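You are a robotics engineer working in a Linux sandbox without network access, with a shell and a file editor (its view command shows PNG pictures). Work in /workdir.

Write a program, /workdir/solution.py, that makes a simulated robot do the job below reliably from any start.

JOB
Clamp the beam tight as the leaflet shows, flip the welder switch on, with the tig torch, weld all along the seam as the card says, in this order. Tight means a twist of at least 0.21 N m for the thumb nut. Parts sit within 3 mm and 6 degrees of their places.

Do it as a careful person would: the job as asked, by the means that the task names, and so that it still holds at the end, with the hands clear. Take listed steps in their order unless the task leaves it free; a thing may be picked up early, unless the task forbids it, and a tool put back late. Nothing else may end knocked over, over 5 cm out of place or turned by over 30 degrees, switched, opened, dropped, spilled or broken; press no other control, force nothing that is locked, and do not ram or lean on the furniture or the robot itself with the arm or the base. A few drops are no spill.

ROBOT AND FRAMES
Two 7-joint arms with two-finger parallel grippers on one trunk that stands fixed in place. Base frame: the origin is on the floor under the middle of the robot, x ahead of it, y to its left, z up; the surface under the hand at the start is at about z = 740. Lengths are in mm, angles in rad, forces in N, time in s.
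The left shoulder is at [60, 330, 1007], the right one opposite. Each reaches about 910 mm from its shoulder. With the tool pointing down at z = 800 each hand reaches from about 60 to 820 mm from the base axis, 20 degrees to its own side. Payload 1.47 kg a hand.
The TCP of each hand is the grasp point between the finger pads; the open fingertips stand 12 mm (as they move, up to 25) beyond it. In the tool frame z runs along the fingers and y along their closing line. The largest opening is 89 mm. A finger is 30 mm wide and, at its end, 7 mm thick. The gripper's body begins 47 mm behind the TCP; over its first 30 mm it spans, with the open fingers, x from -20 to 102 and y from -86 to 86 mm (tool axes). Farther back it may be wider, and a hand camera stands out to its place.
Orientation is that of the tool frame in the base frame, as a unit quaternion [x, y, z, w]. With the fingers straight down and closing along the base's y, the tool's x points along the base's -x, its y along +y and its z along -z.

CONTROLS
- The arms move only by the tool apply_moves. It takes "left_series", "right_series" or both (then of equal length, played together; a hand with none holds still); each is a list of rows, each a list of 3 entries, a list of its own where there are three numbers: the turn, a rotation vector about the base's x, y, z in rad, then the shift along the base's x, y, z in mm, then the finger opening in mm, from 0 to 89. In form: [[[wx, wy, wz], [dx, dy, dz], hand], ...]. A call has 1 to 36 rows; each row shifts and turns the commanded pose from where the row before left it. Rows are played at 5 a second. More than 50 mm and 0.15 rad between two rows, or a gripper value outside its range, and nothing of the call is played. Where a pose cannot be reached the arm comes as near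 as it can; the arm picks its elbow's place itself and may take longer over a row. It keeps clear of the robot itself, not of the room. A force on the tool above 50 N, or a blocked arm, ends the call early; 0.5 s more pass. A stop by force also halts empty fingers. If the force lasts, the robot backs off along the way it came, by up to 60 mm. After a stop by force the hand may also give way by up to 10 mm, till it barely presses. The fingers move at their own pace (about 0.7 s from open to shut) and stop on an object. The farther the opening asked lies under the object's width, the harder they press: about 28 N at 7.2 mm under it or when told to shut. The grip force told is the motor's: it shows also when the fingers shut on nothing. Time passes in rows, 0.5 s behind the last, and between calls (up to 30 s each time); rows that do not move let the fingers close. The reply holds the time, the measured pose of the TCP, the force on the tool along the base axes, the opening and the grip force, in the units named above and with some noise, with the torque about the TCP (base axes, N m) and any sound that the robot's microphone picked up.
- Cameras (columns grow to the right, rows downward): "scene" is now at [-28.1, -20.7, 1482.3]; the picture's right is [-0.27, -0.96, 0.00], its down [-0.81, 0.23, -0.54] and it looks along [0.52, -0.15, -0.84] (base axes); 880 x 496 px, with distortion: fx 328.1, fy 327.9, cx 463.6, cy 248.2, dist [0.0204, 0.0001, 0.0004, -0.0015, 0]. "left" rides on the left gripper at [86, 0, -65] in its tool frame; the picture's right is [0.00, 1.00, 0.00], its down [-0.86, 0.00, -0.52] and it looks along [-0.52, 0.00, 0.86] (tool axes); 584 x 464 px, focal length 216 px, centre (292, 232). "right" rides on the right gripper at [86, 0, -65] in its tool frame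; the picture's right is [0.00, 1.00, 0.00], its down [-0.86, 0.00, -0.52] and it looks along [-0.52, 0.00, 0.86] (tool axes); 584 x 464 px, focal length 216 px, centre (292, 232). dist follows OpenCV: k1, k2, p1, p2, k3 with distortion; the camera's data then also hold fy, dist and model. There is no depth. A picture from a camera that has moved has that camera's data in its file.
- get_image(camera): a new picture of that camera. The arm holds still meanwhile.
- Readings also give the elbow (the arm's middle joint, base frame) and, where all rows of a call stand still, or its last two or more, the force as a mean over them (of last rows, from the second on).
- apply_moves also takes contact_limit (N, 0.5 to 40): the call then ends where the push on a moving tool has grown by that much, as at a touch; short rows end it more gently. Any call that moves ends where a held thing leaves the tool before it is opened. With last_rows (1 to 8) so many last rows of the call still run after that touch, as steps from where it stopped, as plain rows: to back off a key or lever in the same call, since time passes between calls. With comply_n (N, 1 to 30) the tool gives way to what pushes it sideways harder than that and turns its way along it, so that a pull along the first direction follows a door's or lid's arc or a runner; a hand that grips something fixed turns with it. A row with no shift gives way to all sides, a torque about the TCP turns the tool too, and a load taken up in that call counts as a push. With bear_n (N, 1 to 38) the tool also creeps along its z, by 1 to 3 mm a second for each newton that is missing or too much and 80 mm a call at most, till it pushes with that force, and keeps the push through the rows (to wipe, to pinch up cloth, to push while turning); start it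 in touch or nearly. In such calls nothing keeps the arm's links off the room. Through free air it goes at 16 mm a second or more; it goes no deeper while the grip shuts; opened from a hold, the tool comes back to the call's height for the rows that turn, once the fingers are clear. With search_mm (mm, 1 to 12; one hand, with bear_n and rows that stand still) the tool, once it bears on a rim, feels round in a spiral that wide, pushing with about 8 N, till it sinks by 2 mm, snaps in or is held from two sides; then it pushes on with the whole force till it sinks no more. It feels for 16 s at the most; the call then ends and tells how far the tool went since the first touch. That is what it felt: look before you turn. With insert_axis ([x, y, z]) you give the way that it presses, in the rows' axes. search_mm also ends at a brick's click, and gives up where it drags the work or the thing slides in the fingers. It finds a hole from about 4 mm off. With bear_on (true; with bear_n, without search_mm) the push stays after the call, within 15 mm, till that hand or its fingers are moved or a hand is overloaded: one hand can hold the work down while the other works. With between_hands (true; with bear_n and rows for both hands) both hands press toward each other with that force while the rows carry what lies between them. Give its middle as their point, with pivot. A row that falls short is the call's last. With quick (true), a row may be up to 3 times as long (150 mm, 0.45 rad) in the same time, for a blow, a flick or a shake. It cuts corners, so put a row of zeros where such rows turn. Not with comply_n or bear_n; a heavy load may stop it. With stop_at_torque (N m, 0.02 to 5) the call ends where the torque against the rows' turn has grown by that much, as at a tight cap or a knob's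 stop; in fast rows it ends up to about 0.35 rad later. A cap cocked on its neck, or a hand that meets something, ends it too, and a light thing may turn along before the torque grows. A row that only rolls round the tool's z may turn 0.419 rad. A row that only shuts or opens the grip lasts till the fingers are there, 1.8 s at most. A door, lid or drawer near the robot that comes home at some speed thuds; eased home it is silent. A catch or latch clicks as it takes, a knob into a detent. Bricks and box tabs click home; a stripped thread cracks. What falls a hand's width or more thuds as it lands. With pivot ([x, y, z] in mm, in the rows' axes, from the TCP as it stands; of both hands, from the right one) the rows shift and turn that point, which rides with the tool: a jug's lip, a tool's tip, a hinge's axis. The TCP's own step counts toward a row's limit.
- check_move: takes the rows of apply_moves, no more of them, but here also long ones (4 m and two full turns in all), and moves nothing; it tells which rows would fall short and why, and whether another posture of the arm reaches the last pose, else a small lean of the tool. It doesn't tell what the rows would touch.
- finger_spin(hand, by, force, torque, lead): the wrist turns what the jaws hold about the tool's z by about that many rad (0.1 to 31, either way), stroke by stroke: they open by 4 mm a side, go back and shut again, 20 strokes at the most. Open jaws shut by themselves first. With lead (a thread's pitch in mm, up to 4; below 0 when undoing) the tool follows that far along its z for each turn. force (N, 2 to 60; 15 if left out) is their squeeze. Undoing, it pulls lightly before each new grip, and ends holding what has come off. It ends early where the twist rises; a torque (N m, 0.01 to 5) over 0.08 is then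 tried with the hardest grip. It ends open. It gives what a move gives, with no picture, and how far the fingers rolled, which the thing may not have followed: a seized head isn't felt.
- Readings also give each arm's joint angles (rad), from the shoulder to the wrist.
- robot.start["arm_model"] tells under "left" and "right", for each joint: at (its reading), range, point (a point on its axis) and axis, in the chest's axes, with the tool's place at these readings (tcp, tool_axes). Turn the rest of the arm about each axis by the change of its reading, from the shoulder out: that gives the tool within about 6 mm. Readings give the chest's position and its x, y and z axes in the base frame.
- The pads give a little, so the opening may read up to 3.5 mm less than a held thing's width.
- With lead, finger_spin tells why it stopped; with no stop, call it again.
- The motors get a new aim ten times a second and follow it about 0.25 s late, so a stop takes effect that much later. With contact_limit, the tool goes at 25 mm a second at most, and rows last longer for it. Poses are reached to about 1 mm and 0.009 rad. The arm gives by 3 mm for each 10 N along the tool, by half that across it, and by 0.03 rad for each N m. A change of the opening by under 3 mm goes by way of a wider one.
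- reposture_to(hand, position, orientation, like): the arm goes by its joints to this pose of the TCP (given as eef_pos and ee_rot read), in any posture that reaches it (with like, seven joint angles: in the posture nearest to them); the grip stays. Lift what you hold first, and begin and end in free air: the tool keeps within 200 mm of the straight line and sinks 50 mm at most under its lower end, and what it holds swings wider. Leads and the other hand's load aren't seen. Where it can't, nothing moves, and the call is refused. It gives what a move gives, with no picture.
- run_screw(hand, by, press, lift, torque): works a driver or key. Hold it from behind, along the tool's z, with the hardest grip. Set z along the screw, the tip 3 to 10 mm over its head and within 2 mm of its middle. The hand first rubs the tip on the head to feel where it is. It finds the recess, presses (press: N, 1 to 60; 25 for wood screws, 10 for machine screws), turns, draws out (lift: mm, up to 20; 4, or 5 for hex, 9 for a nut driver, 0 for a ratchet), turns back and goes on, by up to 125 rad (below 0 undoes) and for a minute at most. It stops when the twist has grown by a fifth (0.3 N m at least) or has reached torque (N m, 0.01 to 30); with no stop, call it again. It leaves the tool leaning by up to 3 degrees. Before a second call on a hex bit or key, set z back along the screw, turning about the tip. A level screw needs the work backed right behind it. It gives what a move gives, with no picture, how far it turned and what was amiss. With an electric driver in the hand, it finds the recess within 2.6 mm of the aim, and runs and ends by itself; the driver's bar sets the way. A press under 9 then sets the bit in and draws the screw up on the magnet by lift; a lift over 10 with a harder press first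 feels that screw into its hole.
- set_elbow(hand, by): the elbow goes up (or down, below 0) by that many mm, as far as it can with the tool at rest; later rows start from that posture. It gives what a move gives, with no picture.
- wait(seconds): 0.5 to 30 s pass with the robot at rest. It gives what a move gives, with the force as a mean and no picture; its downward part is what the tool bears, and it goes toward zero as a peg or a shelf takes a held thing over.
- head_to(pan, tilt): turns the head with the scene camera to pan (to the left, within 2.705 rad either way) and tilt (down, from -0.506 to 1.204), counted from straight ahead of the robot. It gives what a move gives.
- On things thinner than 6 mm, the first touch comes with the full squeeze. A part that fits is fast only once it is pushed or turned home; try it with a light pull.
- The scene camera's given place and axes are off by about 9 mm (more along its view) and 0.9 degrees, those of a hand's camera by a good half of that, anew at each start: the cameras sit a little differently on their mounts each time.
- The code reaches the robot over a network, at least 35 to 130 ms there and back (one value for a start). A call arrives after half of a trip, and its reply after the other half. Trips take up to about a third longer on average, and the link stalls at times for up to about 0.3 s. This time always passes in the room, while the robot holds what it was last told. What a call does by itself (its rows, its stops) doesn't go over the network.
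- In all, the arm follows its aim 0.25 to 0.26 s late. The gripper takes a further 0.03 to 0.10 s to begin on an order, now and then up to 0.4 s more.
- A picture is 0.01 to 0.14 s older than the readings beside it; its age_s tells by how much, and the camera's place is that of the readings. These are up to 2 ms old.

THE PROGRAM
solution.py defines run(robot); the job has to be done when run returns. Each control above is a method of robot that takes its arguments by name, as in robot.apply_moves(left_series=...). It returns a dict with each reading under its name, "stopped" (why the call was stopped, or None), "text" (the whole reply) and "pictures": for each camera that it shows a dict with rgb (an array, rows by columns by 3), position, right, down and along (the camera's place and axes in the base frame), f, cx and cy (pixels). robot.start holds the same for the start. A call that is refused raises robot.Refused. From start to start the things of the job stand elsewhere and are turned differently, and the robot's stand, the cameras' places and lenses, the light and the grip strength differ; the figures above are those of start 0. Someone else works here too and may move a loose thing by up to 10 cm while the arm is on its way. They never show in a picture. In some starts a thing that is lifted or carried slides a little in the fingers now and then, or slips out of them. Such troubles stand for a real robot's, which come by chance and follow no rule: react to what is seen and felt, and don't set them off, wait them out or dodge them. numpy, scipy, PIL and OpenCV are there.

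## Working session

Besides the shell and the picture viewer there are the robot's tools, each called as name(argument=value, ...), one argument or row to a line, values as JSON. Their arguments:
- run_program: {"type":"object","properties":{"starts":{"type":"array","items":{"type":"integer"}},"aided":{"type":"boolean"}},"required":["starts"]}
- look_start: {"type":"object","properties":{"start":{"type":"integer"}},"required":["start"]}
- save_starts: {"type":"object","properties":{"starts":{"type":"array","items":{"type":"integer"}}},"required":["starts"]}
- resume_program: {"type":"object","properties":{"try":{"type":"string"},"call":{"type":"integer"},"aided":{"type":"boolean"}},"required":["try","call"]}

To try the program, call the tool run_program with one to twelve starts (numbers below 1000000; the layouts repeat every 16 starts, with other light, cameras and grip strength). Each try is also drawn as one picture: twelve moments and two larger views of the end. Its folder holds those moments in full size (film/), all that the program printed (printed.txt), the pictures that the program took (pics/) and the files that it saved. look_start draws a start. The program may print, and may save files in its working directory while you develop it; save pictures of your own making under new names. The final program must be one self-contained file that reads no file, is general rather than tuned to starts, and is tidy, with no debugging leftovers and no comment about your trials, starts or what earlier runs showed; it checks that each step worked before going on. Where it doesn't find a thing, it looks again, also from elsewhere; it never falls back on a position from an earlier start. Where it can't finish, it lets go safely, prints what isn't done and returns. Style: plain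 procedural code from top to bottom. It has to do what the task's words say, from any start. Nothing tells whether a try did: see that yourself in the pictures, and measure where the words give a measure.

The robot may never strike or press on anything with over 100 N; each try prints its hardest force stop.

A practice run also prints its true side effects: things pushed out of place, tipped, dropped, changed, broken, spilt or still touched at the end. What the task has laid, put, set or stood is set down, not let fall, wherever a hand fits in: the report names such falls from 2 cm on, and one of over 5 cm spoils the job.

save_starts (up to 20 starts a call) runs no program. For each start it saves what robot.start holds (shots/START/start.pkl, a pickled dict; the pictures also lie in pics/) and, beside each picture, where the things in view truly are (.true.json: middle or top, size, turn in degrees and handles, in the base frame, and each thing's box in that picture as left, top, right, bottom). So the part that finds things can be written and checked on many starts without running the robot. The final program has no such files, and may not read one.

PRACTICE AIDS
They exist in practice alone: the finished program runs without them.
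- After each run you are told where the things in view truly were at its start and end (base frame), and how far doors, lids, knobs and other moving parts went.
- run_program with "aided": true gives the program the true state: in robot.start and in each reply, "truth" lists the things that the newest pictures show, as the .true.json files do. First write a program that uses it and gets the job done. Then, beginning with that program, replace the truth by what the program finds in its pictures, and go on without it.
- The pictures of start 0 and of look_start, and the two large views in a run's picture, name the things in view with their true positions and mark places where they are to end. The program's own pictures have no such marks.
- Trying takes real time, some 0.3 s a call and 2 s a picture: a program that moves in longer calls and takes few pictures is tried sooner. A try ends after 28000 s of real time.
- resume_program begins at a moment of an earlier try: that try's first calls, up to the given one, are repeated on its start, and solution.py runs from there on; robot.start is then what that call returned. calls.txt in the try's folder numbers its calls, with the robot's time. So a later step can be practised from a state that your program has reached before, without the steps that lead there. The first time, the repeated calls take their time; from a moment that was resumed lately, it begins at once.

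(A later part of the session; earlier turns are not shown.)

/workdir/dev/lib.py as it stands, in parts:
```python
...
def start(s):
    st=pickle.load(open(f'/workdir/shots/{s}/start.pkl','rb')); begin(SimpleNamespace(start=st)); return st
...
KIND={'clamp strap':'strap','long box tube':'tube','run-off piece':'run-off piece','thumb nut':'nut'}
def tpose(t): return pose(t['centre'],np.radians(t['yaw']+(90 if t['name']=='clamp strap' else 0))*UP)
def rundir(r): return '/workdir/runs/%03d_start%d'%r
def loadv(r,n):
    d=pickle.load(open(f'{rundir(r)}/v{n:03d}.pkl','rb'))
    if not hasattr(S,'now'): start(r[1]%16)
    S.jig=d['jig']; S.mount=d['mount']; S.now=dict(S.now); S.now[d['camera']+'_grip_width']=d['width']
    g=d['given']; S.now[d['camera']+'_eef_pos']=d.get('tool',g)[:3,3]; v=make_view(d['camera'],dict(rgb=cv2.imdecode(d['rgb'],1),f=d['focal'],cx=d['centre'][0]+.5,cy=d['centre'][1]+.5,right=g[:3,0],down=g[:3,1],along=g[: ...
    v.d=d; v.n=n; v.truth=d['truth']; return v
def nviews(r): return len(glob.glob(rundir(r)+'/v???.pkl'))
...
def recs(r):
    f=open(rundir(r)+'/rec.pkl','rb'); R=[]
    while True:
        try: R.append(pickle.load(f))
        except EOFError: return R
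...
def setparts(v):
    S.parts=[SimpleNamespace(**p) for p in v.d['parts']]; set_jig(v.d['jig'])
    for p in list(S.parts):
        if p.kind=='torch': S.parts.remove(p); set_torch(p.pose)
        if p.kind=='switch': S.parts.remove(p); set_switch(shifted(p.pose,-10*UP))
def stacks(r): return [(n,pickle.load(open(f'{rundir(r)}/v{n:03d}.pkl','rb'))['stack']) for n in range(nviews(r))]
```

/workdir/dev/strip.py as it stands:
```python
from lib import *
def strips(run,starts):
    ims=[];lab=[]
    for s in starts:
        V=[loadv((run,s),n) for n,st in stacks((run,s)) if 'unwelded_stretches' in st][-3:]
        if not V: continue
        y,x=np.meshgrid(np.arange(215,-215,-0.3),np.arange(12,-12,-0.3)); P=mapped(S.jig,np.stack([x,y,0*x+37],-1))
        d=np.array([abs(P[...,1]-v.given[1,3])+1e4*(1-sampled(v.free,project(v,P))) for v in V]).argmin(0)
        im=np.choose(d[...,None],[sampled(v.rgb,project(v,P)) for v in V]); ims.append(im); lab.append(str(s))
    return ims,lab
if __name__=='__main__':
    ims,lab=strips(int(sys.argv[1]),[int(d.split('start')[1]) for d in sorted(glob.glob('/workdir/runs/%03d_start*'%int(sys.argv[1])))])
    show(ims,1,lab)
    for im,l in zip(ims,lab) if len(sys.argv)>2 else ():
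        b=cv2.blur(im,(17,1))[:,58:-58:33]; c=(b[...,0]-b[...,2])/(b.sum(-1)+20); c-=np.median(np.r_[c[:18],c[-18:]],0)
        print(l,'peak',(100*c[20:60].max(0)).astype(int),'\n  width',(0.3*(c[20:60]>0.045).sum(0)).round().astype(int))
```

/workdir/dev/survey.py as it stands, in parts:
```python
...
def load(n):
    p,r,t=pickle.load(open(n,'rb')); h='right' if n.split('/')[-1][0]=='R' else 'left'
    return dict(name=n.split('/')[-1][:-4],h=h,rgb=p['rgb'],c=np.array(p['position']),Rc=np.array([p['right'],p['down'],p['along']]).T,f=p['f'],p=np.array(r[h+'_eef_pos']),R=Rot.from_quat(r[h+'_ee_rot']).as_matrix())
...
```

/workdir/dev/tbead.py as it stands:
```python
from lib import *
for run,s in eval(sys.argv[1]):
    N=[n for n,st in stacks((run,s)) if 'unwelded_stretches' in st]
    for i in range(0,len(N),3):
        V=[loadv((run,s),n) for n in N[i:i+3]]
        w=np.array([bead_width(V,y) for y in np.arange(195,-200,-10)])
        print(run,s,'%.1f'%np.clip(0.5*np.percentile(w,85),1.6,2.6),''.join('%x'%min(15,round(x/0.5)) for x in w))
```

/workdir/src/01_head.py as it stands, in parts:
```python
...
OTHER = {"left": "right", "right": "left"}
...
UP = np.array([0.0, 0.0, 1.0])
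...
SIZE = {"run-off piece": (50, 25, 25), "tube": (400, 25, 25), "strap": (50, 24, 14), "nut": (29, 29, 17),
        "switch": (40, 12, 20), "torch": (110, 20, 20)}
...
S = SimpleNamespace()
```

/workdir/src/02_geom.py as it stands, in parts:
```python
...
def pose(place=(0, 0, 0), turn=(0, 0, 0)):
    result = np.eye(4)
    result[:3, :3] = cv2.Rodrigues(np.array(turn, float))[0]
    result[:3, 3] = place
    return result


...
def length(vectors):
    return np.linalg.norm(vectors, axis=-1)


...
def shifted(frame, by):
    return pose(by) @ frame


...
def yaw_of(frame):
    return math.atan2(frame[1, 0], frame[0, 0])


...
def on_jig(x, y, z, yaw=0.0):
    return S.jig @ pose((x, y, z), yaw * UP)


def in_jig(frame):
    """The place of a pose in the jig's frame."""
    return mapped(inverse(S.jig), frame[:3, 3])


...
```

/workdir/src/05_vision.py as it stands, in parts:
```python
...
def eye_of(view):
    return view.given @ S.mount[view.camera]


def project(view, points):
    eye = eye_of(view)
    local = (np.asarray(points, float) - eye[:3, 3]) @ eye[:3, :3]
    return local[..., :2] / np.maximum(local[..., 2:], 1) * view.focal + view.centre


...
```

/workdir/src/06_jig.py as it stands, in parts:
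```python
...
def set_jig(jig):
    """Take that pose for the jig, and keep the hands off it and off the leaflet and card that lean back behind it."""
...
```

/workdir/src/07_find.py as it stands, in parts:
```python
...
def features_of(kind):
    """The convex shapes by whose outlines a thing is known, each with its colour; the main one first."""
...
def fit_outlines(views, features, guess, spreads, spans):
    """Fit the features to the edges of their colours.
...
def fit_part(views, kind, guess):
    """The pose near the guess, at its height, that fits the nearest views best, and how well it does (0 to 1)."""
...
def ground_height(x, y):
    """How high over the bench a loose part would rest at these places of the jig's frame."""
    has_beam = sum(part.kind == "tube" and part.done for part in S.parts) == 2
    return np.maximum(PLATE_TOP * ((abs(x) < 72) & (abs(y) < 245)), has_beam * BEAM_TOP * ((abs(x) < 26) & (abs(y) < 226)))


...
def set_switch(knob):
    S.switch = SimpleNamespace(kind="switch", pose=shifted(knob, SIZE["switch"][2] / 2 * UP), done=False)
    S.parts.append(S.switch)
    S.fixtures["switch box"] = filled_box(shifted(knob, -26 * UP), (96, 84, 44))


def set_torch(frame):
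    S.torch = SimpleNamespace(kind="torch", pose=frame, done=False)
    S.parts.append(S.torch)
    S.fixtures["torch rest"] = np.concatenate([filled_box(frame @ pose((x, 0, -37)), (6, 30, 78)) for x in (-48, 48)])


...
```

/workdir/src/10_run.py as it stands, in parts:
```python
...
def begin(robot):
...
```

run_program(
  starts=[100,101,102,103,104,105,106,107,108,109,110,111],
)

```text
start 100: the program ran to its end; ended at 676 s after 354 calls; force stops 0; side effects: none; picture: runs/016_start100/film.png
truly, at the start (base frame, mm): long box tube middle [256.0, 81.0, 752.0], turned -99.0 degrees; run-off piece middle [555.0, 526.0, 752.0], turned -40.0 degrees; clamp strap middle [632.0, 214.0, 747.0], turned -180.0 degrees; long box tube middle [344.0, 156.0, 752.0], turned -88.0 degrees; run-off piece middle [291.0, 455.0, 752.0], turned -88.0 degrees; clamp strap middle [335.0, 621.0, 747.0], turned -11.0 degrees; thumb nut middle [363.0, 542.0, 748.0], turned 24.0 degrees; thumb nut middle [407.0, 451.0, 748.0], turned -134.0 degrees; welder switch middle [400.0, -310.0, 791.0], turned to 0.0 degrees (shut 0.0, open 90.0); tig torch middle [374.0, -195.0, 804.0], turned 0.0 degrees; beam jig middle [465.0, 130.0, 772.0], turned -90.0 degrees; tig lead middle [624.0, -226.0, 755.0]
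truly, at the end (base frame, mm): long box tube middle [452.0, 130.0, 764.0], turned -90.0 degrees; run-off piece middle [466.0, -84.0, 764.0], turned 0.0 degrees; clamp strap middle [507.0, 131.0, 784.0], turned -90.0 degrees; long box tube middle [478.0, 131.0, 764.0], turned -90.0 degrees; run-off piece middle [465.0, 344.0, 764.0], turned 180.0 degrees; clamp strap middle [424.0, 130.0, 784.0], turned -90.0 degrees; thumb nut middle [423.0, 130.0, 799.0], turned -12.0 degrees; thumb nut middle [507.0, 130.0, 799.0], turned 177.0 degrees; welder switch middle [400.0, -310.0, 791.0], turned to 90.0 degrees (shut 0.0, open 90.0); tig torch middle [376.0, -194.0, 804.0], turned 0.0 degrees; beam jig middle [465.0, 130.0, 772.0], turned -90.0 degrees
truly, parts that move: welder switch turns from 0 (shut) to 90 (open) degrees: 0 at the start, 0 to 90 on the way, 90 at the end
The beam is clamped tight, the welder is on and the seam is welded.
END robot time 676.0 calls 354 views 38 real 964 wall 19:23:56

start 101: the program ran to its end; ended at 678 s after 366 calls; force stops 0; side effects: none; picture: runs/016_start101/film.png
truly, at the start (base frame, mm): long box tube middle [274.0, 31.0, 752.0], turned -98.0 degrees; run-off piece middle [582.0, 352.0, 752.0], turned 175.0 degrees; clamp strap middle [398.0, 354.0, 747.0], turned 11.0 degrees; long box tube middle [360.0, 30.0, 752.0], turned 92.0 degrees; run-off piece middle [486.0, 343.0, 752.0], turned 155.0 degrees; clamp strap middle [307.0, 367.0, 747.0], turned -109.0 degrees; thumb nut middle [564.0, 517.0, 748.0], turned 64.0 degrees; thumb nut middle [550.0, 421.0, 748.0], turned 40.0 degrees; welder switch middle [400.0, -410.0, 791.0], turned to 0.0 degrees (shut 0.0, open 90.0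); tig torch middle [374.0, -295.0, 804.0], turned 0.0 degrees; beam jig middle [465.0, 30.0, 772.0], turned -90.0 degrees
truly, at the end (base frame, mm): long box tube middle [478.0, 31.0, 764.0], turned -90.0 degrees; run-off piece middle [465.0, 244.0, 764.0], turned -180.0 degrees; clamp strap middle [506.0, 31.0, 784.0], turned 90.0 degrees; long box tube middle [453.0, 29.0, 764.0], turned 90.0 degrees; run-off piece middle [466.0, -183.0, 764.0], turned -180.0 degrees; clamp strap middle [423.0, 30.0, 784.0], turned -90.0 degrees; thumb nut middle [423.0, 30.0, 799.0], turned 28.0 degrees; thumb nut middle [507.0, 30.0, 799.0], turned 9.0 degrees; welder switch middle [400.0, -410.0, 791.0], turned to 90.0 degrees (shut 0.0, open 90.0); tig torch middle [373.0, -295.0, 804.0], turned 0.0 degrees; beam jig middle [465.0, 30.0, 772.0], turned -90.0 degrees
truly, parts that move: welder switch turns from 0 (shut) to 90 (open) degrees: 0 at the start, 0 to 90 on the way, 90 at the end
The beam is clamped tight, the welder is on and the seam is welded.
END robot time 677.9 calls 366 views 41 real 965 wall 19:23:57

start 102: the program ran to its end; ended at 659 s after 350 calls; force stops 0; side effects: none; picture: runs/016_start102/film.png
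truly, at the start (base frame, mm): long box tube middle [271.0, -44.0, 752.0], turned -96.0 degrees; run-off piece middle [541.0, 369.0, 752.0], turned -83.0 degrees; clamp strap middle [368.0, 301.0, 747.0], turned 137.0 degrees; long box tube middle [344.0, -2.0, 752.0], turned -93.0 degrees; run-off piece middle [345.0, 442.0, 752.0], turned 108.0 degrees; clamp strap middle [538.0, 294.0, 747.0], turned -39.0 degrees; thumb nut middle [344.0, 365.0, 748.0], turned -80.0 degrees; thumb nut middle [443.0, 377.0, 748.0], turned 73.0 degrees; welder switch middle [400.0, -460.0, 791.0], turned to 0.0 degrees (shut 0.0, open 90.0); tig torch middle [374.0, -345.0, 804.0], turned 0.0 degrees; beam jig middle [465.0, -20.0, 772.0], turned -90.0 degrees
truly, at the end (base frame, mm): long box tube middle [453.0, -19.0, 764.0], turned -90.0 degrees; run-off piece middle [465.0, -233.0, 764.0], turned 180.0 degrees; clamp strap middle [424.0, -20.0, 784.0], turned 90.0 degrees; long box tube middle [478.0, -19.0, 764.0], turned -90.0 degrees; run-off piece middle [465.0, 194.0, 764.0], turned 180.0 degrees; clamp strap middle [507.0, -20.0, 784.0], turned -90.0 degrees; thumb nut middle [423.0, -20.0, 799.0], turned -113.0 degrees; thumb nut middle [507.0, -20.0, 799.0], turned 44.0 degrees; welder switch middle [400.0, -460.0, 791.0], turned to 90.0 degrees (shut 0.0, open 90.0); tig torch middle [374.0, -345.0, 804.0], turned 0.0 degrees; beam jig middle [465.0, -20.0, 772.0], turned -90.0 degrees; end plate middle [450.0, 845.0, 766.0], turned 0.0 degrees
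truly, parts that move: welder switch turns from 0 (shut) to 90 (open) degrees: 0 at the start, 0 to 90 on the way, 90 at the end
The beam is clamped tight, the welder is on and the seam is welded.
END robot time 658.9 calls 350 views 40 real 936 wall 19:22:38

start 103: the program ran to its end; ended at 633 s after 344 calls; force stops 0; side effects: none; picture: runs/016_start103/film.png
truly, at the start (base frame, mm): long box tube middle [333.0, -249.0, 752.0], turned -94.0 degrees; run-off piece middle [433.0, 260.0, 752.0], turned 88.0 degrees; clamp strap middle [389.0, 172.0, 747.0], turned 159.0 degrees; long box tube middle [398.0, -212.0, 752.0], turned -87.0 degrees; run-off piece middle [452.0, 146.0, 752.0], turned 120.0 degrees; clamp strap middle [683.0, 23.0, 747.0], turned -113.0 degrees; thumb nut middle [551.0, 239.0, 748.0], turned -147.0 degrees; thumb nut middle [619.0, 58.0, 748.0], turned -95.0 degrees; welder switch middle [450.0, -660.0, 791.0], turned to 0.0 degrees (shut 0.0, open 90.0); tig torch middle [424.0, -545.0, 804.0], turned 0.0 degrees; beam jig middle [515.0, -220.0, 772.0], turned -90.0 degrees; tig lead middle [675.0, -576.0, 755.0]
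truly, at the end (base frame, mm): long box tube middle [503.0, -220.0, 764.0], turned -90.0 degrees; run-off piece middle [516.0, -6.0, 764.0], turned 0.0 degrees; clamp strap middle [472.0, -219.0, 784.0], turned 90.0 degrees; long box tube middle [528.0, -221.0, 764.0], turned -90.0 degrees; run-off piece middle [515.0, -433.0, 764.0], turned -180.0 degrees; clamp strap middle [558.0, -220.0, 784.0], turned -90.0 degrees; thumb nut middle [473.0, -220.0, 799.0], turned 167.0 degrees; thumb nut middle [557.0, -220.0, 799.0], turned -126.0 degrees; welder switch middle [450.0, -660.0, 791.0], turned to 90.0 degrees (shut 0.0, open 90.0); tig torch middle [425.0, -545.0, 804.0], turned 0.0 degrees; beam jig middle [515.0, -220.0, 772.0], turned -90.0 degrees; lock cap middle [355.0, 640.0, 748.0], turned -90.0 degrees; brass bush middle [420.0, 680.0, 747.0], turned -90.0 degrees
truly, parts that move: welder switch turns from 0 (shut) to 90 (open) degrees: 0 at the start, 0 to 90 on the way, 90 at the end
The beam is clamped tight, the welder is on and the seam is welded.
END robot time 633.3 calls 344 views 38 real 931 wall 19:21:48

start 104: the program ran to its end; ended at 658 s after 349 calls; force stops 0; side effects: none; picture: runs/016_start104/film.png
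truly, at the start (base frame, mm): long box tube middle [356.0, -65.0, 752.0], turned -97.0 degrees; run-off piece middle [416.0, 302.0, 752.0], turned -18.0 degrees; clamp strap middle [370.0, 365.0, 747.0], turned 166.0 degrees; long box tube middle [426.0, -203.0, 752.0], turned 89.0 degrees; run-off piece middle [610.0, 206.0, 752.0], turned -104.0 degrees; clamp strap middle [478.0, 189.0, 747.0], turned 23.0 degrees; thumb nut middle [376.0, 211.0, 748.0], turned -150.0 degrees; thumb nut middle [306.0, 232.0, 748.0], turned -94.0 degrees; welder switch middle [450.0, -560.0, 791.0], turned to 0.0 degrees (shut 0.0, open 90.0); tig torch middle [424.0, -445.0, 804.0], turned 0.0 degrees; beam jig middle [515.0, -120.0, 772.0], turned -90.0 degrees
truly, at the end (base frame, mm): long box tube middle [528.0, -119.0, 764.0], turned -90.0 degrees; run-off piece middle [515.0, 94.0, 764.0], turned 0.0 degrees; clamp strap middle [474.0, -120.0, 784.0], turned 90.0 degrees; long box tube middle [502.0, -120.0, 764.0], turned 90.0 degrees; run-off piece middle [516.0, -333.0, 764.0], turned 0.0 degrees; clamp strap middle [558.0, -120.0, 784.0], turned 90.0 degrees; thumb nut middle [557.0, -120.0, 799.0], turned 178.0 degrees; thumb nut middle [473.0, -120.0, 799.0], turned -144.0 degrees; welder switch middle [450.0, -560.0, 791.0], turned to 90.0 degrees (shut 0.0, open 90.0); tig torch middle [422.0, -445.0, 804.0], turned 0.0 degrees; beam jig middle [515.0, -120.0, 772.0], turned -90.0 degrees; lock cap middle [355.0, 740.0, 748.0], turned -90.0 degrees
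truly, parts that move: welder switch turns from 0 (shut) to 90 (open) degrees: 0 at the start, 0 to 90 on the way, 90 at the end
The beam is clamped tight, the welder is on and the seam is welded.
END robot time 657.8 calls 349 views 38 real 947 wall 19:22:05

start 105: the program ran to its end; ended at 685 s after 367 calls; force stops 0; side effects: none; picture: runs/016_start105/film.png
truly, at the start (base frame, mm): long box tube middle [375.0, -10.0, 752.0], turned -84.0 degrees; run-off piece middle [410.0, 260.0, 752.0], turned -163.0 degrees; clamp strap middle [531.0, 338.0, 747.0], turned 141.0 degrees; long box tube middle [455.0, 17.0, 752.0], turned -89.0 degrees; run-off piece middle [452.0, 505.0, 752.0], turned -167.0 degrees; clamp strap middle [463.0, 324.0, 747.0], turned -125.0 degrees; thumb nut middle [601.0, 345.0, 748.0], turned -1.0 degrees; thumb nut middle [581.0, 425.0, 748.0], turned -123.0 degrees; welder switch middle [500.0, -410.0, 791.0], turned to 0.0 degrees (shut 0.0, open 90.0); tig torch middle [474.0, -295.0, 804.0], turned 0.0 degrees; beam jig middle [565.0, 30.0, 772.0], turned -90.0 degrees
truly, at the end (base frame, mm): long box tube middle [553.0, 30.0, 764.0], turned -90.0 degrees; run-off piece middle [565.0, -183.0, 764.0], turned 180.0 degrees; clamp strap middle [607.0, 30.0, 784.0], turned 89.0 degrees; long box tube middle [578.0, 31.0, 764.0], turned -90.0 degrees; run-off piece middle [565.0, 244.0, 764.0], turned -180.0 degrees; clamp strap middle [522.0, 31.0, 784.0], turned -90.0 degrees; thumb nut middle [607.0, 30.0, 799.0], turned -49.0 degrees; thumb nut middle [523.0, 30.0, 799.0], turned -175.0 degrees; welder switch middle [500.0, -410.0, 791.0], turned to 90.0 degrees (shut 0.0, open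 90.0); tig torch middle [475.0, -294.0, 804.0], turned 0.0 degrees; beam jig middle [565.0, 30.0, 772.0], turned -90.0 degrees
truly, parts that move: welder switch turns from 0 (shut) to 90 (open) degrees: 0 at the start, 0 to 90 on the way, 90 at the end
The beam is clamped tight, the welder is on and the seam is welded.
END robot time 685.4 calls 367 views 41 real 943 wall 19:23:29

start 106: the program ran to its end; ended at 722 s after 391 calls; force stops 0; side effects: none; picture: runs/016_start106/film.png
truly, at the start (base frame, mm): long box tube middle [274.0, -21.0, 752.0], turned -84.0 degrees; run-off piece middle [447.0, 452.0, 752.0], turned -168.0 degrees; clamp strap middle [574.0, 266.0, 747.0], turned 159.0 degrees; long box tube middle [352.0, 56.0, 752.0], turned -87.0 degrees; run-off piece middle [259.0, 400.0, 752.0], turned -140.0 degrees; clamp strap middle [414.0, 360.0, 747.0], turned 134.0 degrees; thumb nut middle [543.0, 454.0, 748.0], turned 54.0 degrees; thumb nut middle [647.0, 102.0, 748.0], turned -61.0 degrees; welder switch middle [400.0, -410.0, 791.0], turned to 0.0 degrees (shut 0.0, open 90.0); tig torch middle [374.0, -295.0, 804.0], turned 0.0 degrees; beam jig middle [465.0, 30.0, 772.0], turned -90.0 degrees
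truly, at the end (base frame, mm): long box tube middle [453.0, 31.0, 764.0], turned -90.0 degrees; run-off piece middle [464.0, -184.0, 764.0], turned -180.0 degrees; clamp strap middle [507.0, 30.0, 784.0], turned -90.0 degrees; long box tube middle [478.0, 31.0, 764.0], turned -90.0 degrees; run-off piece middle [465.0, 244.0, 764.0], turned 180.0 degrees; clamp strap middle [424.0, 30.0, 784.0], turned 90.0 degrees; thumb nut middle [423.0, 30.0, 799.0], turned 21.0 degrees; thumb nut middle [507.0, 30.0, 799.0], turned -107.0 degrees; welder switch middle [400.0, -410.0, 791.0], turned to 90.0 degrees (shut 0.0, open 90.0); tig torch middle [373.0, -295.0, 804.0], turned 0.0 degrees; beam jig middle [465.0, 30.0, 772.0], turned -90.0 degrees
truly, parts that move: welder switch turns from 0 (shut) to 90 (open) degrees: 0 at the start, 0 to 90 on the way, 90 at the end
The beam is clamped tight, the welder is on and the seam is welded.
END robot time 722.2 calls 391 views 44 real 1028 wall 19:23:25

start 107: the program ran to its end; ended at 705 s after 392 calls; force stops 0; side effects: none; picture: runs/016_start107/film.png
truly, at the start (base frame, mm): long box tube middle [702.0, 121.0, 752.0], turned 90.0 degrees; run-off piece middle [375.0, 178.0, 752.0], turned 78.0 degrees; clamp strap middle [366.0, 405.0, 747.0], turned 90.0 degrees; long box tube middle [437.0, 144.0, 752.0], turned -93.0 degrees; run-off piece middle [396.0, 514.0, 752.0], turned 120.0 degrees; clamp strap middle [473.0, 479.0, 747.0], turned 76.0 degrees; thumb nut middle [467.0, 575.0, 748.0], turned -46.0 degrees; thumb nut middle [590.0, 436.0, 748.0], turned 118.0 degrees; welder switch middle [500.0, -310.0, 791.0], turned to 0.0 degrees (shut 0.0, open 90.0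); tig torch middle [474.0, -195.0, 804.0], turned 0.0 degrees; beam jig middle [565.0, 130.0, 772.0], turned -90.0 degrees
truly, at the end (base frame, mm): long box tube middle [578.0, 131.0, 764.0], turned 90.0 degrees; run-off piece middle [565.0, -83.0, 764.0], turned 0.0 degrees; clamp strap middle [524.0, 131.0, 784.0], turned 90.0 degrees; long box tube middle [553.0, 130.0, 764.0], turned -90.0 degrees; run-off piece middle [565.0, 344.0, 764.0], turned -180.0 degrees; clamp strap middle [608.0, 131.0, 784.0], turned 90.0 degrees; thumb nut middle [523.0, 130.0, 799.0], turned -77.0 degrees; thumb nut middle [607.0, 130.0, 799.0], turned 86.0 degrees; welder switch middle [500.0, -310.0, 791.0], turned to 90.0 degrees (shut 0.0, open 90.0); tig torch middle [476.0, -196.0, 804.0], turned 0.0 degrees; beam jig middle [565.0, 130.0, 772.0], turned -90.0 degrees
truly, parts that move: welder switch turns from 0 (shut) to 90 (open) degrees: 0 at the start, 0 to 90 on the way, 90 at the end
The beam is clamped tight, the welder is on and the seam is welded.
END robot time 704.5 calls 392 views 47 real 1009 wall 19:23:07

start 108: the program ran to its end; ended at 1019 s after 538 calls; force stops 0; side effects: none; picture: runs/016_start108/film.png
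truly, at the start (base frame, mm): long box tube middle [588.0, -12.0, 752.0], turned 88.0 degrees; run-off piece middle [878.0, 197.0, 752.0], turned -51.0 degrees; clamp strap middle [698.0, 325.0, 747.0], turned -79.0 degrees; long box tube middle [648.0, 27.0, 752.0], turned -89.0 degrees; run-off piece middle [563.0, 380.0, 752.0], turned 138.0 degrees; clamp strap middle [580.0, 233.0, 747.0], turned -136.0 degrees; thumb nut middle [770.0, 317.0, 748.0], turned 113.0 degrees; thumb nut middle [617.0, 482.0, 748.0], turned 53.0 degrees; welder switch middle [700.0, -410.0, 791.0], turned to 0.0 degrees (shut 0.0, open 90.0); tig torch middle [674.0, -295.0, 804.0], turned 0.0 degrees; beam jig middle [765.0, 30.0, 772.0], turned -90.0 degrees
truly, at the end (base frame, mm): long box tube middle [753.0, 31.0, 764.0], turned 90.0 degrees; run-off piece middle [765.0, 244.0, 764.0], turned 0.0 degrees; clamp strap middle [723.0, 31.0, 784.0], turned -90.0 degrees; long box tube middle [778.0, 31.0, 764.0], turned -90.0 degrees; run-off piece middle [765.0, -184.0, 764.0], turned 0.0 degrees; clamp strap middle [807.0, 29.0, 784.0], turned 90.0 degrees; thumb nut middle [807.0, 30.0, 799.0], turned 110.0 degrees; thumb nut middle [723.0, 30.0, 799.0], turned 21.0 degrees; welder switch middle [700.0, -410.0, 791.0], turned to 90.0 degrees (shut 0.0, open 90.0); tig torch middle [677.0, -295.0, 804.0], turned 0.0 degrees; beam jig middle [765.0, 30.0, 772.0], turned -90.0 degrees
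truly, parts that move: welder switch turns from 0 (shut) to 90 (open) degrees: 0 at the start, 0 to 90 on the way, 90 at the end
The beam is clamped tight, the welder is on and the seam is welded.
END robot time 1019.1 calls 538 views 43 real 1335 wall 19:30:02

start 109: the program ran to its end; ended at 689 s after 365 calls; force stops 0; side effects: none; picture: runs/016_start109/film.png
truly, at the start (base frame, mm): long box tube middle [317.0, -188.0, 752.0], turned -89.0 degrees; run-off piece middle [368.0, 173.0, 752.0], turned 177.0 degrees; clamp strap middle [380.0, 372.0, 747.0], turned 68.0 degrees; long box tube middle [390.0, -164.0, 752.0], turned -90.0 degrees; run-off piece middle [589.0, 253.0, 752.0], turned -67.0 degrees; clamp strap middle [648.0, -23.0, 747.0], turned 12.0 degrees; thumb nut middle [601.0, 324.0, 748.0], turned 131.0 degrees; thumb nut middle [486.0, 371.0, 748.0], turned -53.0 degrees; welder switch middle [450.0, -560.0, 791.0], turned to 0.0 degrees (shut 0.0, open 90.0); tig torch middle [424.0, -445.0, 804.0], turned 0.0 degrees; beam jig middle [515.0, -120.0, 772.0], turned -90.0 degrees
truly, at the end (base frame, mm): long box tube middle [503.0, -120.0, 764.0], turned -90.0 degrees; run-off piece middle [514.0, -334.0, 764.0], turned -180.0 degrees; clamp strap middle [473.0, -121.0, 784.0], turned 90.0 degrees; long box tube middle [528.0, -120.0, 764.0], turned -90.0 degrees; run-off piece middle [516.0, 94.0, 764.0], turned 0.0 degrees; clamp strap middle [558.0, -120.0, 784.0], turned 90.0 degrees; thumb nut middle [557.0, -120.0, 799.0], turned 92.0 degrees; thumb nut middle [473.0, -120.0, 799.0], turned -86.0 degrees; welder switch middle [450.0, -560.0, 791.0], turned to 90.0 degrees (shut 0.0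, open 90.0); tig torch middle [425.0, -445.0, 804.0], turned 0.0 degrees; beam jig middle [515.0, -120.0, 772.0], turned -90.0 degrees; lock cap middle [355.0, 740.0, 748.0], turned -90.0 degrees; brass bush middle [420.0, 780.0, 747.0], turned -90.0 degrees
truly, parts that move: welder switch turns from 0 (shut) to 90 (open) degrees: 0 at the start, 0 to 90 on the way, 90 at the end
The beam is clamped tight, the welder is on and the seam is welded.
END robot time 688.9 calls 365 views 41 real 976 wall 19:23:16

start 110: the program ran to its end; ended at 670 s after 361 calls; force stops 0; side effects: none; picture: runs/016_start110/film.png
truly, at the start (base frame, mm): long box tube middle [307.0, 86.0, 752.0], turned -89.0 degrees; run-off piece middle [332.0, 442.0, 752.0], turned -2.0 degrees; clamp strap middle [511.0, 416.0, 747.0], turned 105.0 degrees; long box tube middle [389.0, 31.0, 752.0], turned -86.0 degrees; run-off piece middle [370.0, 270.0, 752.0], turned 7.0 degrees; clamp strap middle [388.0, 381.0, 747.0], turned 94.0 degrees; thumb nut middle [469.0, 349.0, 748.0], turned -33.0 degrees; thumb nut middle [641.0, 369.0, 748.0], turned -132.0 degrees; welder switch middle [450.0, -410.0, 791.0], turned to 0.0 degrees (shut 0.0, open 90.0); tig torch middle [424.0, -295.0, 804.0], turned 0.0 degrees; beam jig middle [515.0, 30.0, 772.0], turned -90.0 degrees; tig lead middle [675.0, -326.0, 755.0]
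truly, at the end (base frame, mm): long box tube middle [503.0, 30.0, 764.0], turned -90.0 degrees; run-off piece middle [515.0, 244.0, 764.0], turned 0.0 degrees; clamp strap middle [558.0, 30.0, 784.0], turned 90.0 degrees; long box tube middle [528.0, 31.0, 764.0], turned -90.0 degrees; run-off piece middle [516.0, -183.0, 764.0], turned 0.0 degrees; clamp strap middle [474.0, 30.0, 784.0], turned 90.0 degrees; thumb nut middle [557.0, 30.0, 799.0], turned -80.0 degrees; thumb nut middle [473.0, 30.0, 799.0], turned -164.0 degrees; welder switch middle [450.0, -410.0, 791.0], turned to 89.9 degrees (shut 0.0, open 90.0); tig torch middle [424.0, -295.0, 804.0], turned 0.0 degrees; beam jig middle [515.0, 30.0, 772.0], turned -90.0 degrees
truly, parts that move: welder switch turns from 0 (shut) to 90 (open) degrees: 0 at the start, 0 to 90 on the way, 89.9 at the end
The beam is clamped tight, the welder is on and the seam is welded.
END robot time 670.1 calls 361 views 40 real 956 wall 19:22:55

start 111: the program ran to its end; ended at 871 s after 438 calls; force stops 0; side effects: none; picture: runs/016_start111/film.png
truly, at the start (base frame, mm): long box tube middle [296.0, -89.0, 752.0], turned -92.0 degrees; run-off piece middle [579.0, 263.0, 752.0], turned -125.0 degrees; clamp strap middle [635.0, 359.0, 747.0], turned 59.0 degrees; long box tube middle [376.0, -84.0, 752.0], turned -92.0 degrees; run-off piece middle [312.0, 221.0, 752.0], turned 124.0 degrees; clamp strap middle [640.0, -55.0, 747.0], turned -138.0 degrees; thumb nut middle [435.0, 252.0, 748.0], turned 88.0 degrees; thumb nut middle [337.0, 299.0, 748.0], turned -87.0 degrees; welder switch middle [450.0, -560.0, 791.0], turned to 0.0 degrees (shut 0.0, open 90.0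); tig torch middle [424.0, -445.0, 804.0], turned 0.0 degrees; beam jig middle [515.0, -120.0, 772.0], turned -90.0 degrees
truly, at the end (base frame, mm): long box tube middle [503.0, -119.0, 764.0], turned -90.0 degrees; run-off piece middle [515.0, 94.0, 764.0], turned 180.0 degrees; clamp strap middle [472.0, -119.0, 784.0], turned 90.0 degrees; long box tube middle [528.0, -119.0, 764.0], turned -90.0 degrees; run-off piece middle [516.0, -333.0, 764.0], turned -180.0 degrees; clamp strap middle [557.0, -120.0, 784.0], turned -90.0 degrees; thumb nut middle [557.0, -120.0, 799.0], turned 44.0 degrees; thumb nut middle [473.0, -120.0, 799.0], turned -120.0 degrees; welder switch middle [450.0, -560.0, 791.0], turned to 90.0 degrees (shut 0.0, open 90.0); tig torch middle [423.0, -445.0, 804.0], turned 1.0 degrees; beam jig middle [515.0, -120.0, 772.0], turned -90.0 degrees; lock cap middle [355.0, 740.0, 748.0], turned -90.0 degrees; brass bush middle [420.0, 780.0, 747.0], turned -90.0 degrees
truly, parts that move: welder switch turns from 0 (shut) to 90 (open) degrees: 0 at the start, 0 to 90 on the way, 90 at the end
The beam is clamped tight, the welder is on and the seam is welded.
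END robot time 870.5 calls 438 views 55 real 1304 wall 19:28:47
```

```bash
cd /workdir && for s in $(seq 100 111); do echo "== $s"; dev/lg 16 $s 130 | grep -E "find_again|-> False|left the|unwelded.*\[\[|REFUSED|reach|put_back" | tail -14; done; dev/lg 16 111 150 | grep -B3 -A1 run_bead; cd dev; python3 strip.py 16;  python3 tbead.py '[(16,s) for s in range(100,112)]'
```

```text
== 100
== 101
 250.2   close_on  -> False 
 250.2  take  -> False 
 257.3  find_again {strap <-167.6 282.3 7.0|153.2>} -> None 
== 102
 191.2   #122 r7 the held thing left the tool F [1.0, 0.6, 0.2] T [-0.07, 0.04, 0.0] w 0.0 at [-42.09 -26.89 114.8 ] q [ 0.81  0.3
 191.2  carry  <-12.4 -0.0 36.5|90.0> -> False 
 193.8  put_back  -> None 
 203.6  find_again {tube <-154.9 -17.8 12.5|85.1>} -> None 
== 103
== 104
== 105
 136.8   close_on  -> False 
 136.8  take  -> False 
 143.9  find_again {run-off piece <-155.1 529.1 12.5|12.2>} -> None 
== 106
 245.6   #156 r1 the held thing left the tool F [0.0, -0.4, 0.2] T [0.06, 0.02, 0.0] w 0.1 at [-46.84 331.66  64.9 ] q [ 0.3  -0.0
 245.6  carry  <-42.0 0.0 44.0|180.0> -> False 
 248.0  put_back  -> None 
 255.3  find_again {strap <-149.8 314.0 7.0|34.9>} -> None 
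 270.3   #174 r9 the held thing left the tool F [-0.3, -1.4, -0.1] T [0.06, -0.04, -0.03] w 0.0 at [-81.94 118.76  68.3 ] q [0.17 
 270.3  carry  <-42.0 0.0 44.0|180.0> -> False 
 272.6  put_back  -> None 
 279.6  find_again {strap <-122.0 228.4 7.0|18.2>} -> None 
== 107
 124.0   close_on  -> False 
 124.0  take  -> False 
 131.4  find_again {run-off piece <-153.5 445.4 12.5|119.1>} -> None 
 142.0   #99 r1 the held thing left the tool F [0.0, -0.7, -0.3] T [0.06, -0.02, -0.02] w 0.1 at [-152.84  443.63   76.9 ] q [-0.4
 142.0  carry  <0.0 213.4 24.5|-180.0> -> False 
 144.5  put_back  -> None 
 151.8  find_again {run-off piece <-157.8 442.6 12.5|118.4>} -> None 
 166.2    #117 r4 the held thing left the tool F [-0.3, 0.9, 0.5] T [0.01, -0.01, -0.03] w 0.2 at [ -0.14 212.23  64.5 ] q [ 0.07 
 166.2   lower  17 7 -> False 
 166.2  seat  -> False 
 168.7  put_back  -> None 
 175.6  find_again {run-off piece <-0.0 213.1 24.5|1.9>} -> None (cpu 1.6)
== 108
 107.8   #74 r2 the held thing left the tool F [1.2, -1.8, -0.1] T [0.06, 0.05, -0.03] w 0.1 at [-193.06  336.91   82.2 ] q [ 0.04
 107.8  carry  <-0.0 -62.0 24.5|0.0> -> False 
 110.4  put_back  -> None 
 118.3  find_again {run-off piece <-195.9 346.7 12.5|153.5>} -> None 
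== 109
 312.2   #192 r3 the held thing left the tool F [-0.8, -1.9, -0.6] T [0.12, -0.05, 0.01] w 0.0 at [ 80.72 395.35  63.9 ] q [ 0.05 
 312.2  carry  <42.0 0.0 66.5|150.0> -> False 
 314.8  put_back  -> None 
 321.9  find_again {nut <82.8 443.9 8.5|0.0>} -> None 
== 110
 154.9   balanced  -> False 
 154.9  seat  -> False 
 163.6  put_back  -> None 
 173.9  find_again {tube <-124.9 -1.3 12.2|93.3>} -> None 
== 111
 103.7   #70 r4 the held thing left the tool F [1.1, 0.4, -0.3] T [0.07, 0.12, 0.01] w 0.2 at [-182.9   289.15   77.4 ] q [ 1.05  
 103.7  carry  <0.0 -213.4 24.5|180.0> -> False 
 106.2  put_back  -> None 
 121.3  find_again {run-off piece <-203.6 340.6 12.5|119.4>} -> None (cpu 1.6)
 675.5  unwelded_stretches -> [[150.00 -200.00]] 
 798.8  unwelded_stretches -> [[-80.00 -200.00]] 
 578.4   carry  <0.4 91.0 101.3|90.0> -> True 
 579.4   torch_slide  -> -0.75 
 584.9   #342 r19 CONTACT F [0.0, -0.9, -0.8] T [-0.04, -0.01, 0.0] w 20.0 at [  0.5   92.35 109.3 ]
 655.3  run_bead  200.00 -200.00 -> None 
 659.1   carry  <-78.3 -325.3 76.0|-180.0> -> True 
--
 690.9   carry  <0.4 41.0 101.3|90.0> -> True 
 692.0   torch_slide  -> 0.75 
 698.1   #377 r23 CONTACT F [1.0, 0.1, -1.2] T [0.01, -0.01, 0.03] w 20.1 at [  0.4   40.15 108.3 ]
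 760.0  run_bead  150.00 -200.00 -> None 
 763.9   carry  <-79.2 -324.3 76.0|179.8> -> True 
--
 814.9   carry  <0.4 -189.0 101.3|90.0> -> True 
 816.0   torch_slide  -> 8.50 
 822.2   #415 r22 CONTACT F [1.0, -0.2, -1.7] T [0.0, -0.02, -0.04] w 19.9 at [   0.2  -197.45  107.4 ]
 845.4  run_bead  -80.00 -200.00 -> None 
 849.2   carry  <-78.7 -324.8 76.0|-179.3> -> True 
16 100 2.6 bbbababbbbcbabab9888aa9abbc9a9aab9abbbbc
16 101 2.6 bbbbbbddedddbaaaaaaacdcbcdeaaa9baacdddcc
16 102 2.6 aaaaabbbbbcbabcb999abbbbbdda89abdbcdccdc
16 103 2.6 aaba9bbbaacbc9979998bbbbbcc99aacdbdbbabb
16 104 2.6 9989aaabcbbab9877789aabaaab8888999bbabab
16 105 2.6 dba889987889ab998aaabbbcdeea9adeeddeeeed
16 106 2.6 dbaaabddddddcddebabcdddddddbbbbedddededd
16 107 2.6 bcbbbbbaabdcb98889aabbaaaccbb89bbbeefded
16 108 2.6 ddbbbbbba99aaa9bbea88878789a988888abaacc
16 109 2.6 a9a99a9ababbaaaa9899aa9aabb999aabaabbccb
16 110 2.6 aaaaaabaabbbca9899aaabaabbdaaabbcbecdddd
16 111 1.6 8998750000000000000011133220000000220000
16 111 2.6 ededefeeeeeeededdedfeeeeeeee500100000000
16 111 2.6 eeeedfeeeeeeeeeedeeeeeeeeeeefeeeeeefeeee
```

View /workdir/v/a.png

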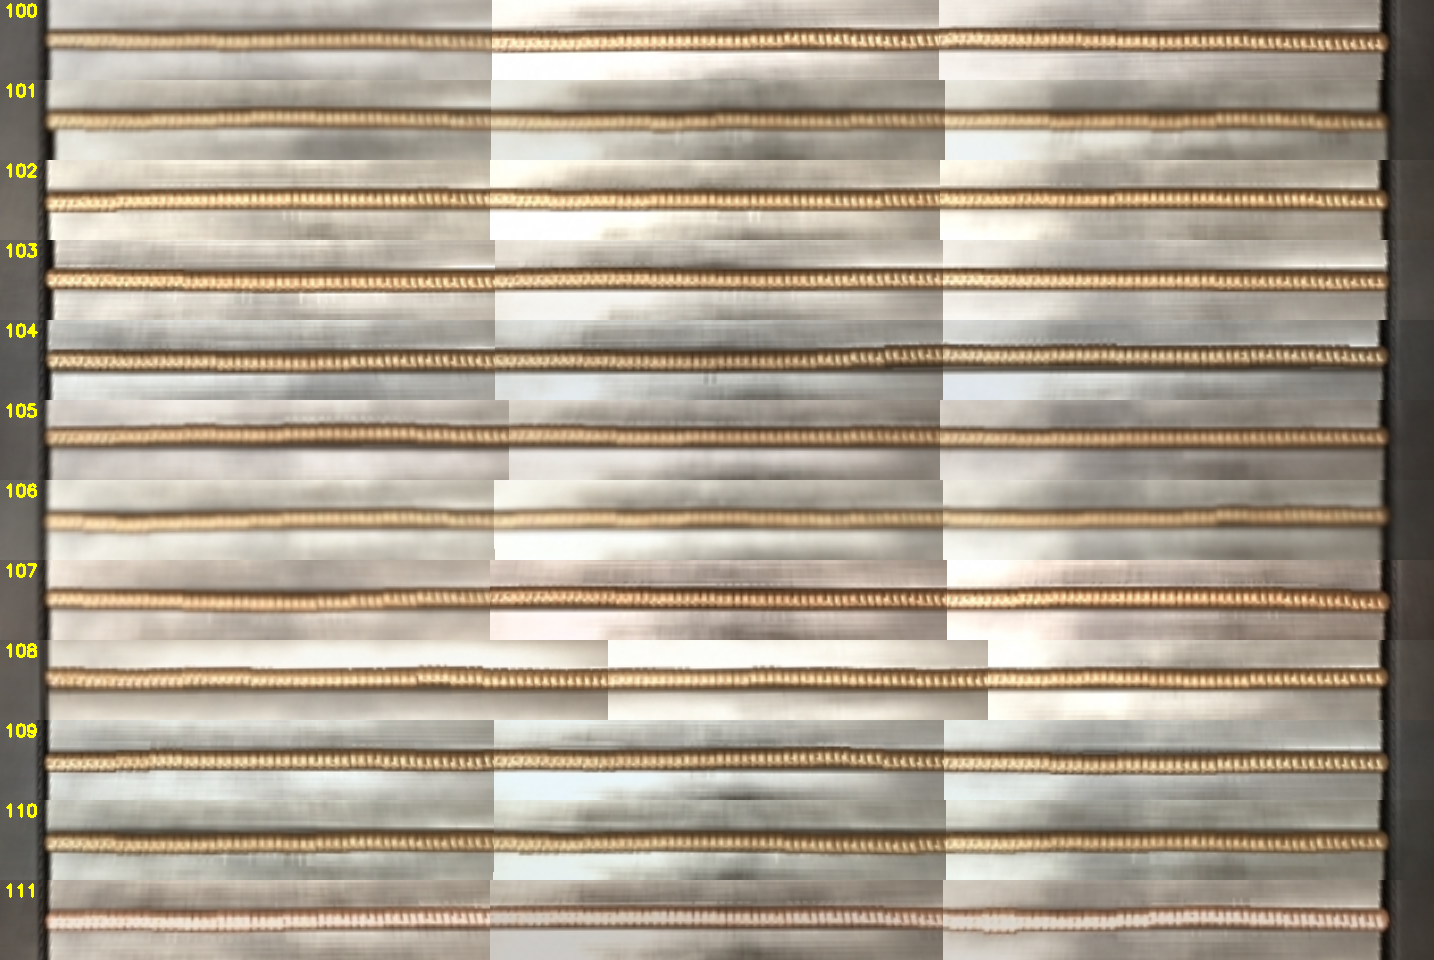

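```bash
cd /workdir && cp solution.py /workdir/dev/good_016.py; cp -r src dev/src_016; ls dev; grep -l -i resum dev/*.py; for s in 0 2 4 6 9 10 11; do python3 - <<E
import sys; sys.path.insert(0,'/workdir/dev')
from lib import *
R=recs((15,$s)); t=[float(l.split()[0]) for l in open(rundir((15,$s))+'/log.txt') if 'DROP' in l][-1]
r=[r for r in R if r['r']['time']>t and 'let_go' in r['stack']][1]
print($s,t,r['n'],r['stack'],r['r']['time'],[l for l in open(rundir((15,$s))+'/calls.txt') if '%.1f'%r['r']['time'] in l][:1])
E
done; head -5 runs/015_start6/calls.txt
```

```text
bead.py
cal6.npy
drop.py
dv.py
e1.py
e2.py
good_016.py
held.py
lg
lib.py
log.py
mont.py
nutyaw.py
slide.py
src_016
strip.py
sub.py
survey.py
survey2.py
t.py
t1.py
tbead.py
tcal.py
tfind.py
tipy.py
tplan.py
tplan2.py
tri.py
tsw.py
wander.py
weldpre.py
xlib.py
1 1.1 s apply_moves
2 4.7 s reposture_to
3 5.5 s apply_moves
4 7.5 s reposture_to
5 8.3 s apply_movesTraceback (most recent call last):
  File "<stdin>", line 4, in <module>
IndexError: list index out of range
Traceback (most recent call last):
  File "<stdin>", line 4, in <module>
IndexError: list index out of range
Traceback (most recent call last):
  File "<stdin>", line 4, in <module>
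IndexError: list index out of range
Traceback (most recent call last):
  File "<stdin>", line 4, in <module>
IndexError: list index out of range
Traceback (most recent call last):
  File "<stdin>", line 4, in <module>
IndexError: list index out of range
Traceback (most recent call last):
  File "<stdin>", line 4, in <module>
IndexError: list index out of range
Traceback (most recent call last):
  File "<stdin>", line 4, in <module>
IndexError: list index out of range
```

```bash
cd /workdir/dev && cat > mkres.py <<'E'
from lib import *
import base64
# mkres.py '[(run,start,time)...]': state at the first view after that time -> dev/res.py (tail); prints the call numbers
states=[]
for run,s,t in eval(sys.argv[1]):
    for n in range(nviews((run,s))):
        d=pickle.load(open(f'{rundir((run,s))}/v{n:03d}.pkl','rb'))
        if d['time']>t: break
    r=[r for r in recs((run,s)) if r['r']['time']==d['time']][0]
    st=start(s%16)
    call=[l.split()[0] for l in open(rundir((run,s))+'/calls.txt') if 'wait' in l and abs(float(l.split()[1])-d['time'])<0.35]
    print(run,s,'view',n,'time',d['time'],'call',call,r['n'])
    states.append(dict(time=d['time'],jig=d['jig'],mount=d['mount'],parts=d['parts'],hand=d['camera'],arm=st['arm_model'],
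        first=[v for v in (pickle.load(open(f'{rundir((run,s))}/v{k:03d}.pkl','rb'))['parts'] for k in range(n+1)) if len(v)==10][0]))
open('res.py','w').write('''import base64 as _b
STATES = _pk.loads(_b.b64decode(%r))
def restore(robot):
    d = min(STATES, key=lambda d: abs(d['time'] - robot.start['time']))
    robot.start = dict(robot.start); robot.start.setdefault('arm_model', d['arm']); begin(robot)
    set_jig(d['jig']); S.mount = d['mount']; S.parked = {d['hand']: False, OTHER[d['hand']]: True}
    for p, f in zip(d['parts'], d['first']):
        if p['kind'] == 'torch': set_torch(p['pose'])
        elif p['kind'] == 'switch': set_switch(shifted(p['pose'], -10 * UP))
        else: S.parts.append(SimpleNamespace(**dict(p, first=f['pose'])))
'''%base64.b64encode(pickle.dumps(states)))
E
python3 mkres.py '[(15,0,112),(15,2,476),(15,4,204),(15,6,285.5),(15,9,293.1),(15,10,328.3),(15,11,343.5)]'
cat > tlean.py <<'E'
from lib import *
def episodes(run,starts):
    for s in starts:
        cur=[]
        for n,st in stacks((run,s))+[(0,[])]:
            if 'find_again' in st: cur.append(n)
            elif cur:
                V=[loadv((run,s),k) for k in cur]; grp=[[V[0]]]
                for a,b in zip(V,V[1:]):
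                    if all(np.allclose(p['pose'],q['pose']) for p,q in zip(a.d['parts'],b.d['parts'])): grp[-1].append(b)
                    else: grp.append([b])
                log=[(float(l.split()[0]),l) for l in open(rundir((run,s))+'/log.txt') if 'plan_next_move' in l]
                for g in grp:
                    l=[l for t,l in log if t<g[0].d['time']][-1]; kind=l.split('{')[1].split(' <')[0]
                    setparts(g[0]); S.mount=g[0].d['mount']; e=eye_of(g[0]); c=e[:3,3]+310*(pose(turn=(0,0,0))[:3,:3]@e[:3,2])
                    part=min([p for p in S.parts if p.kind==kind and not p.done],key=lambda p:length(project(g[0],p.pose[:3,3]*[1,1,0]+755*UP)-[292,170]))
                    yield s,part,g
                cur=[]
def true_of(part,V):
    twin=next(o for o in S.parts if o.kind==part.kind and o is not part)
    T=[t for v in V for t in v.truth or [] if KIND.get(t['name'])==part.kind and length(np.array(t['centre'])-twin.pose[:3,3])>9]
    return T[0] if T else None
if __name__=='__main__':
  seen=set()
  for s,part,V in episodes(15,[0,1,2,4,6,9,10,11]):
    t=true_of(part,V)
    if not t or part.kind=='tube' or tuple(t['centre']) in seen: continue
    seen.add(tuple(t['centre'])); T=tpose(t); x,y,z=in_jig(T); k=part.kind
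    g=on_jig(x,y,ground_height(x,y)+SIZE[k][2]/2,yaw_of(T)); f,sc=fit_part(V[:2],k,g); t0=time.time()
    fits=[fit_outlines(V[:2],features_of(k),f@pose(r*UP,(a,b,0)),(10,10,10,.5,.5,.5*(k!='nut')),(6,4,2)) for r,a,b in ((0,0,0),(20,0,0),(8,.5,0),(8,-.5,0),(12,0,.5),(12,0,-.5))]
    F,SC=max(fits,key=lambda f:f[1])
    print(s,k,in_jig(T).round(),'dz %.0f'%(T[2,3]-g[2,3]),'flat %.2f'%sc,'free',np.array([f[1] for f in fits]),(F-T)[:3,3].round(),'tilt %.0f'%np.degrees(np.arccos(F[2,2])),'%.1fs'%(time.time()-t0))
E
python3 tlean.py
```

```text
15 0 view 18 time 117.2 call ['73'] 73
15 2 view 44 time 480.9 call ['309'] 309
15 4 view 27 time 211.9 call ['141'] 141
15 6 view 29 time 293.6 call ['188'] 188
15 9 view 29 time 301.2 call ['196'] 196
15 10 view 34 time 336.4 call ['220'] 220
15 11 view 32 time 348.2 call ['233'] 233
0 run-off piece [-138.   99.   24.] dz 12 flat 0.57 free [0.77 0.78 0.77 0.75 0.79 0.76] [ 0.  1. -3.] tilt 26 0.0s
1 run-off piece [  -2. -180.   24.] dz -0 flat 0.99 free [1.   1.   0.79 1.   0.88 0.98] [ 0. -0.  1.] tilt 2 0.1s
1 run-off piece [-107.  382.   12.] dz -0 flat 0.99 free [1.   1.   0.97 0.68 1.   1.  ] [ 0. -0.  2.] tilt 1 0.0s
1 strap [-22.  54.  44.] dz 0 flat 0.83 free [0.84 0.83 0.86 0.82 0.83 0.85] [0. 0. 0.] tilt 1 0.1s
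1 nut [111. 119.   8.] dz -0 flat 0.91 free [0.96 0.96 0.95 0.9  0.9  0.92] [-0.  0.  1.] tilt 2 0.1s
1 nut [100. 187.   8.] dz -0 flat 0.87 free [0.87 0.9  0.89 0.89 0.92 0.89] [-0.  0.  1.] tilt 4 0.1s
1 nut [-415.   -6. -732.] dz -740 flat 0.00 free [0. 0. 0. 0. 0. 0.] [ -0.   0. 740.] tilt 0 0.1s
2 run-off piece [  -6. -140.   24.] dz -0 flat 0.67 free [0.64 0.48 0.47 0.47 0.41 0.49] [1. 1. 1.] tilt 4 0.1s
2 run-off piece [-81. 391.  12.] dz -0 flat 0.95 free [0.97 0.97 0.97 0.98 0.91 0.94] [-0. -0. -1.] tilt 7 0.1s
2 run-off piece [  6. 176.  24.] dz -0 flat 0.92 free [0.95 0.95 0.95 0.93 0.85 0.75] [0. 0. 1.] tilt 2 0.1s
2 strap [-56.  32.  19.] dz 0 flat 0.73 free [0.74 0.71 0.79 0.86 0.72 0.74] [-0.  0.  2.] tilt 17 0.1s
4 run-off piece [  -2. -183.   24.] dz -0 flat 0.83 free [0.84 0.83 0.75 0.83 0.67 0.65] [-0. -0.  1.] tilt 2 0.1s
4 run-off piece [-115.  290.   12.] dz -0 flat 0.99 free [1.   1.   0.92 0.92 0.85 0.91] [-0. -0.  2.] tilt 3 0.0s
6 run-off piece [   3. -166.   24.] dz -0 flat 0.99 free [0.98 0.98 0.98 0.94 0.98 0.73] [ 1. -0.  2.] tilt 3 0.1s
6 run-off piece [-30. 270.  12.] dz -0 flat 0.99 free [0.99 0.99 0.99 0.99 0.99 0.79] [-0.  0.  1.] tilt 2 0.0s
9 run-off piece [ -21. -160.   24.] dz -0 flat 0.97 free [0.96 0.96 0.95 0.94 0.95 0.67] [-0.  1. -0.] tilt 4 0.0s
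9 run-off piece [-85. 420.  12.] dz -0 flat 0.99 free [0.98 0.95 0.97 0.77 0.99 0.8 ] [ 0. -1.  2.] tilt 3 0.0s
10 run-off piece [-94. 373.  12.] dz -0 flat 0.99 free [1.   1.   1.   0.86 1.   0.83] [0. 0. 1.] tilt 2 0.1s
10 run-off piece [-50.  84.  24.] dz -0 flat 0.87 free [0.91 0.34 0.91 0.78 0.87 0.65] [ 0. -1.  2.] tilt 2 0.0s
10 run-off piece [-127.  312.   12.] dz -0 flat 0.98 free [1.   0.97 0.94 0.99 1.   0.79] [ 1. -1.  2.] tilt 2 0.0s
11 run-off piece [ -47. -163.   24.] dz -0 flat 0.98 free [0.98 0.98 0.97 0.98 0.78 0.98] [ 0. -0.  2.] tilt 2 0.1s
11 run-off piece [-127.  321.   12.] dz -0 flat 1.00 free [1.   1.   0.99 0.69 1.   0.96] [-0.  0.  1.] tilt 1 0.0s
```

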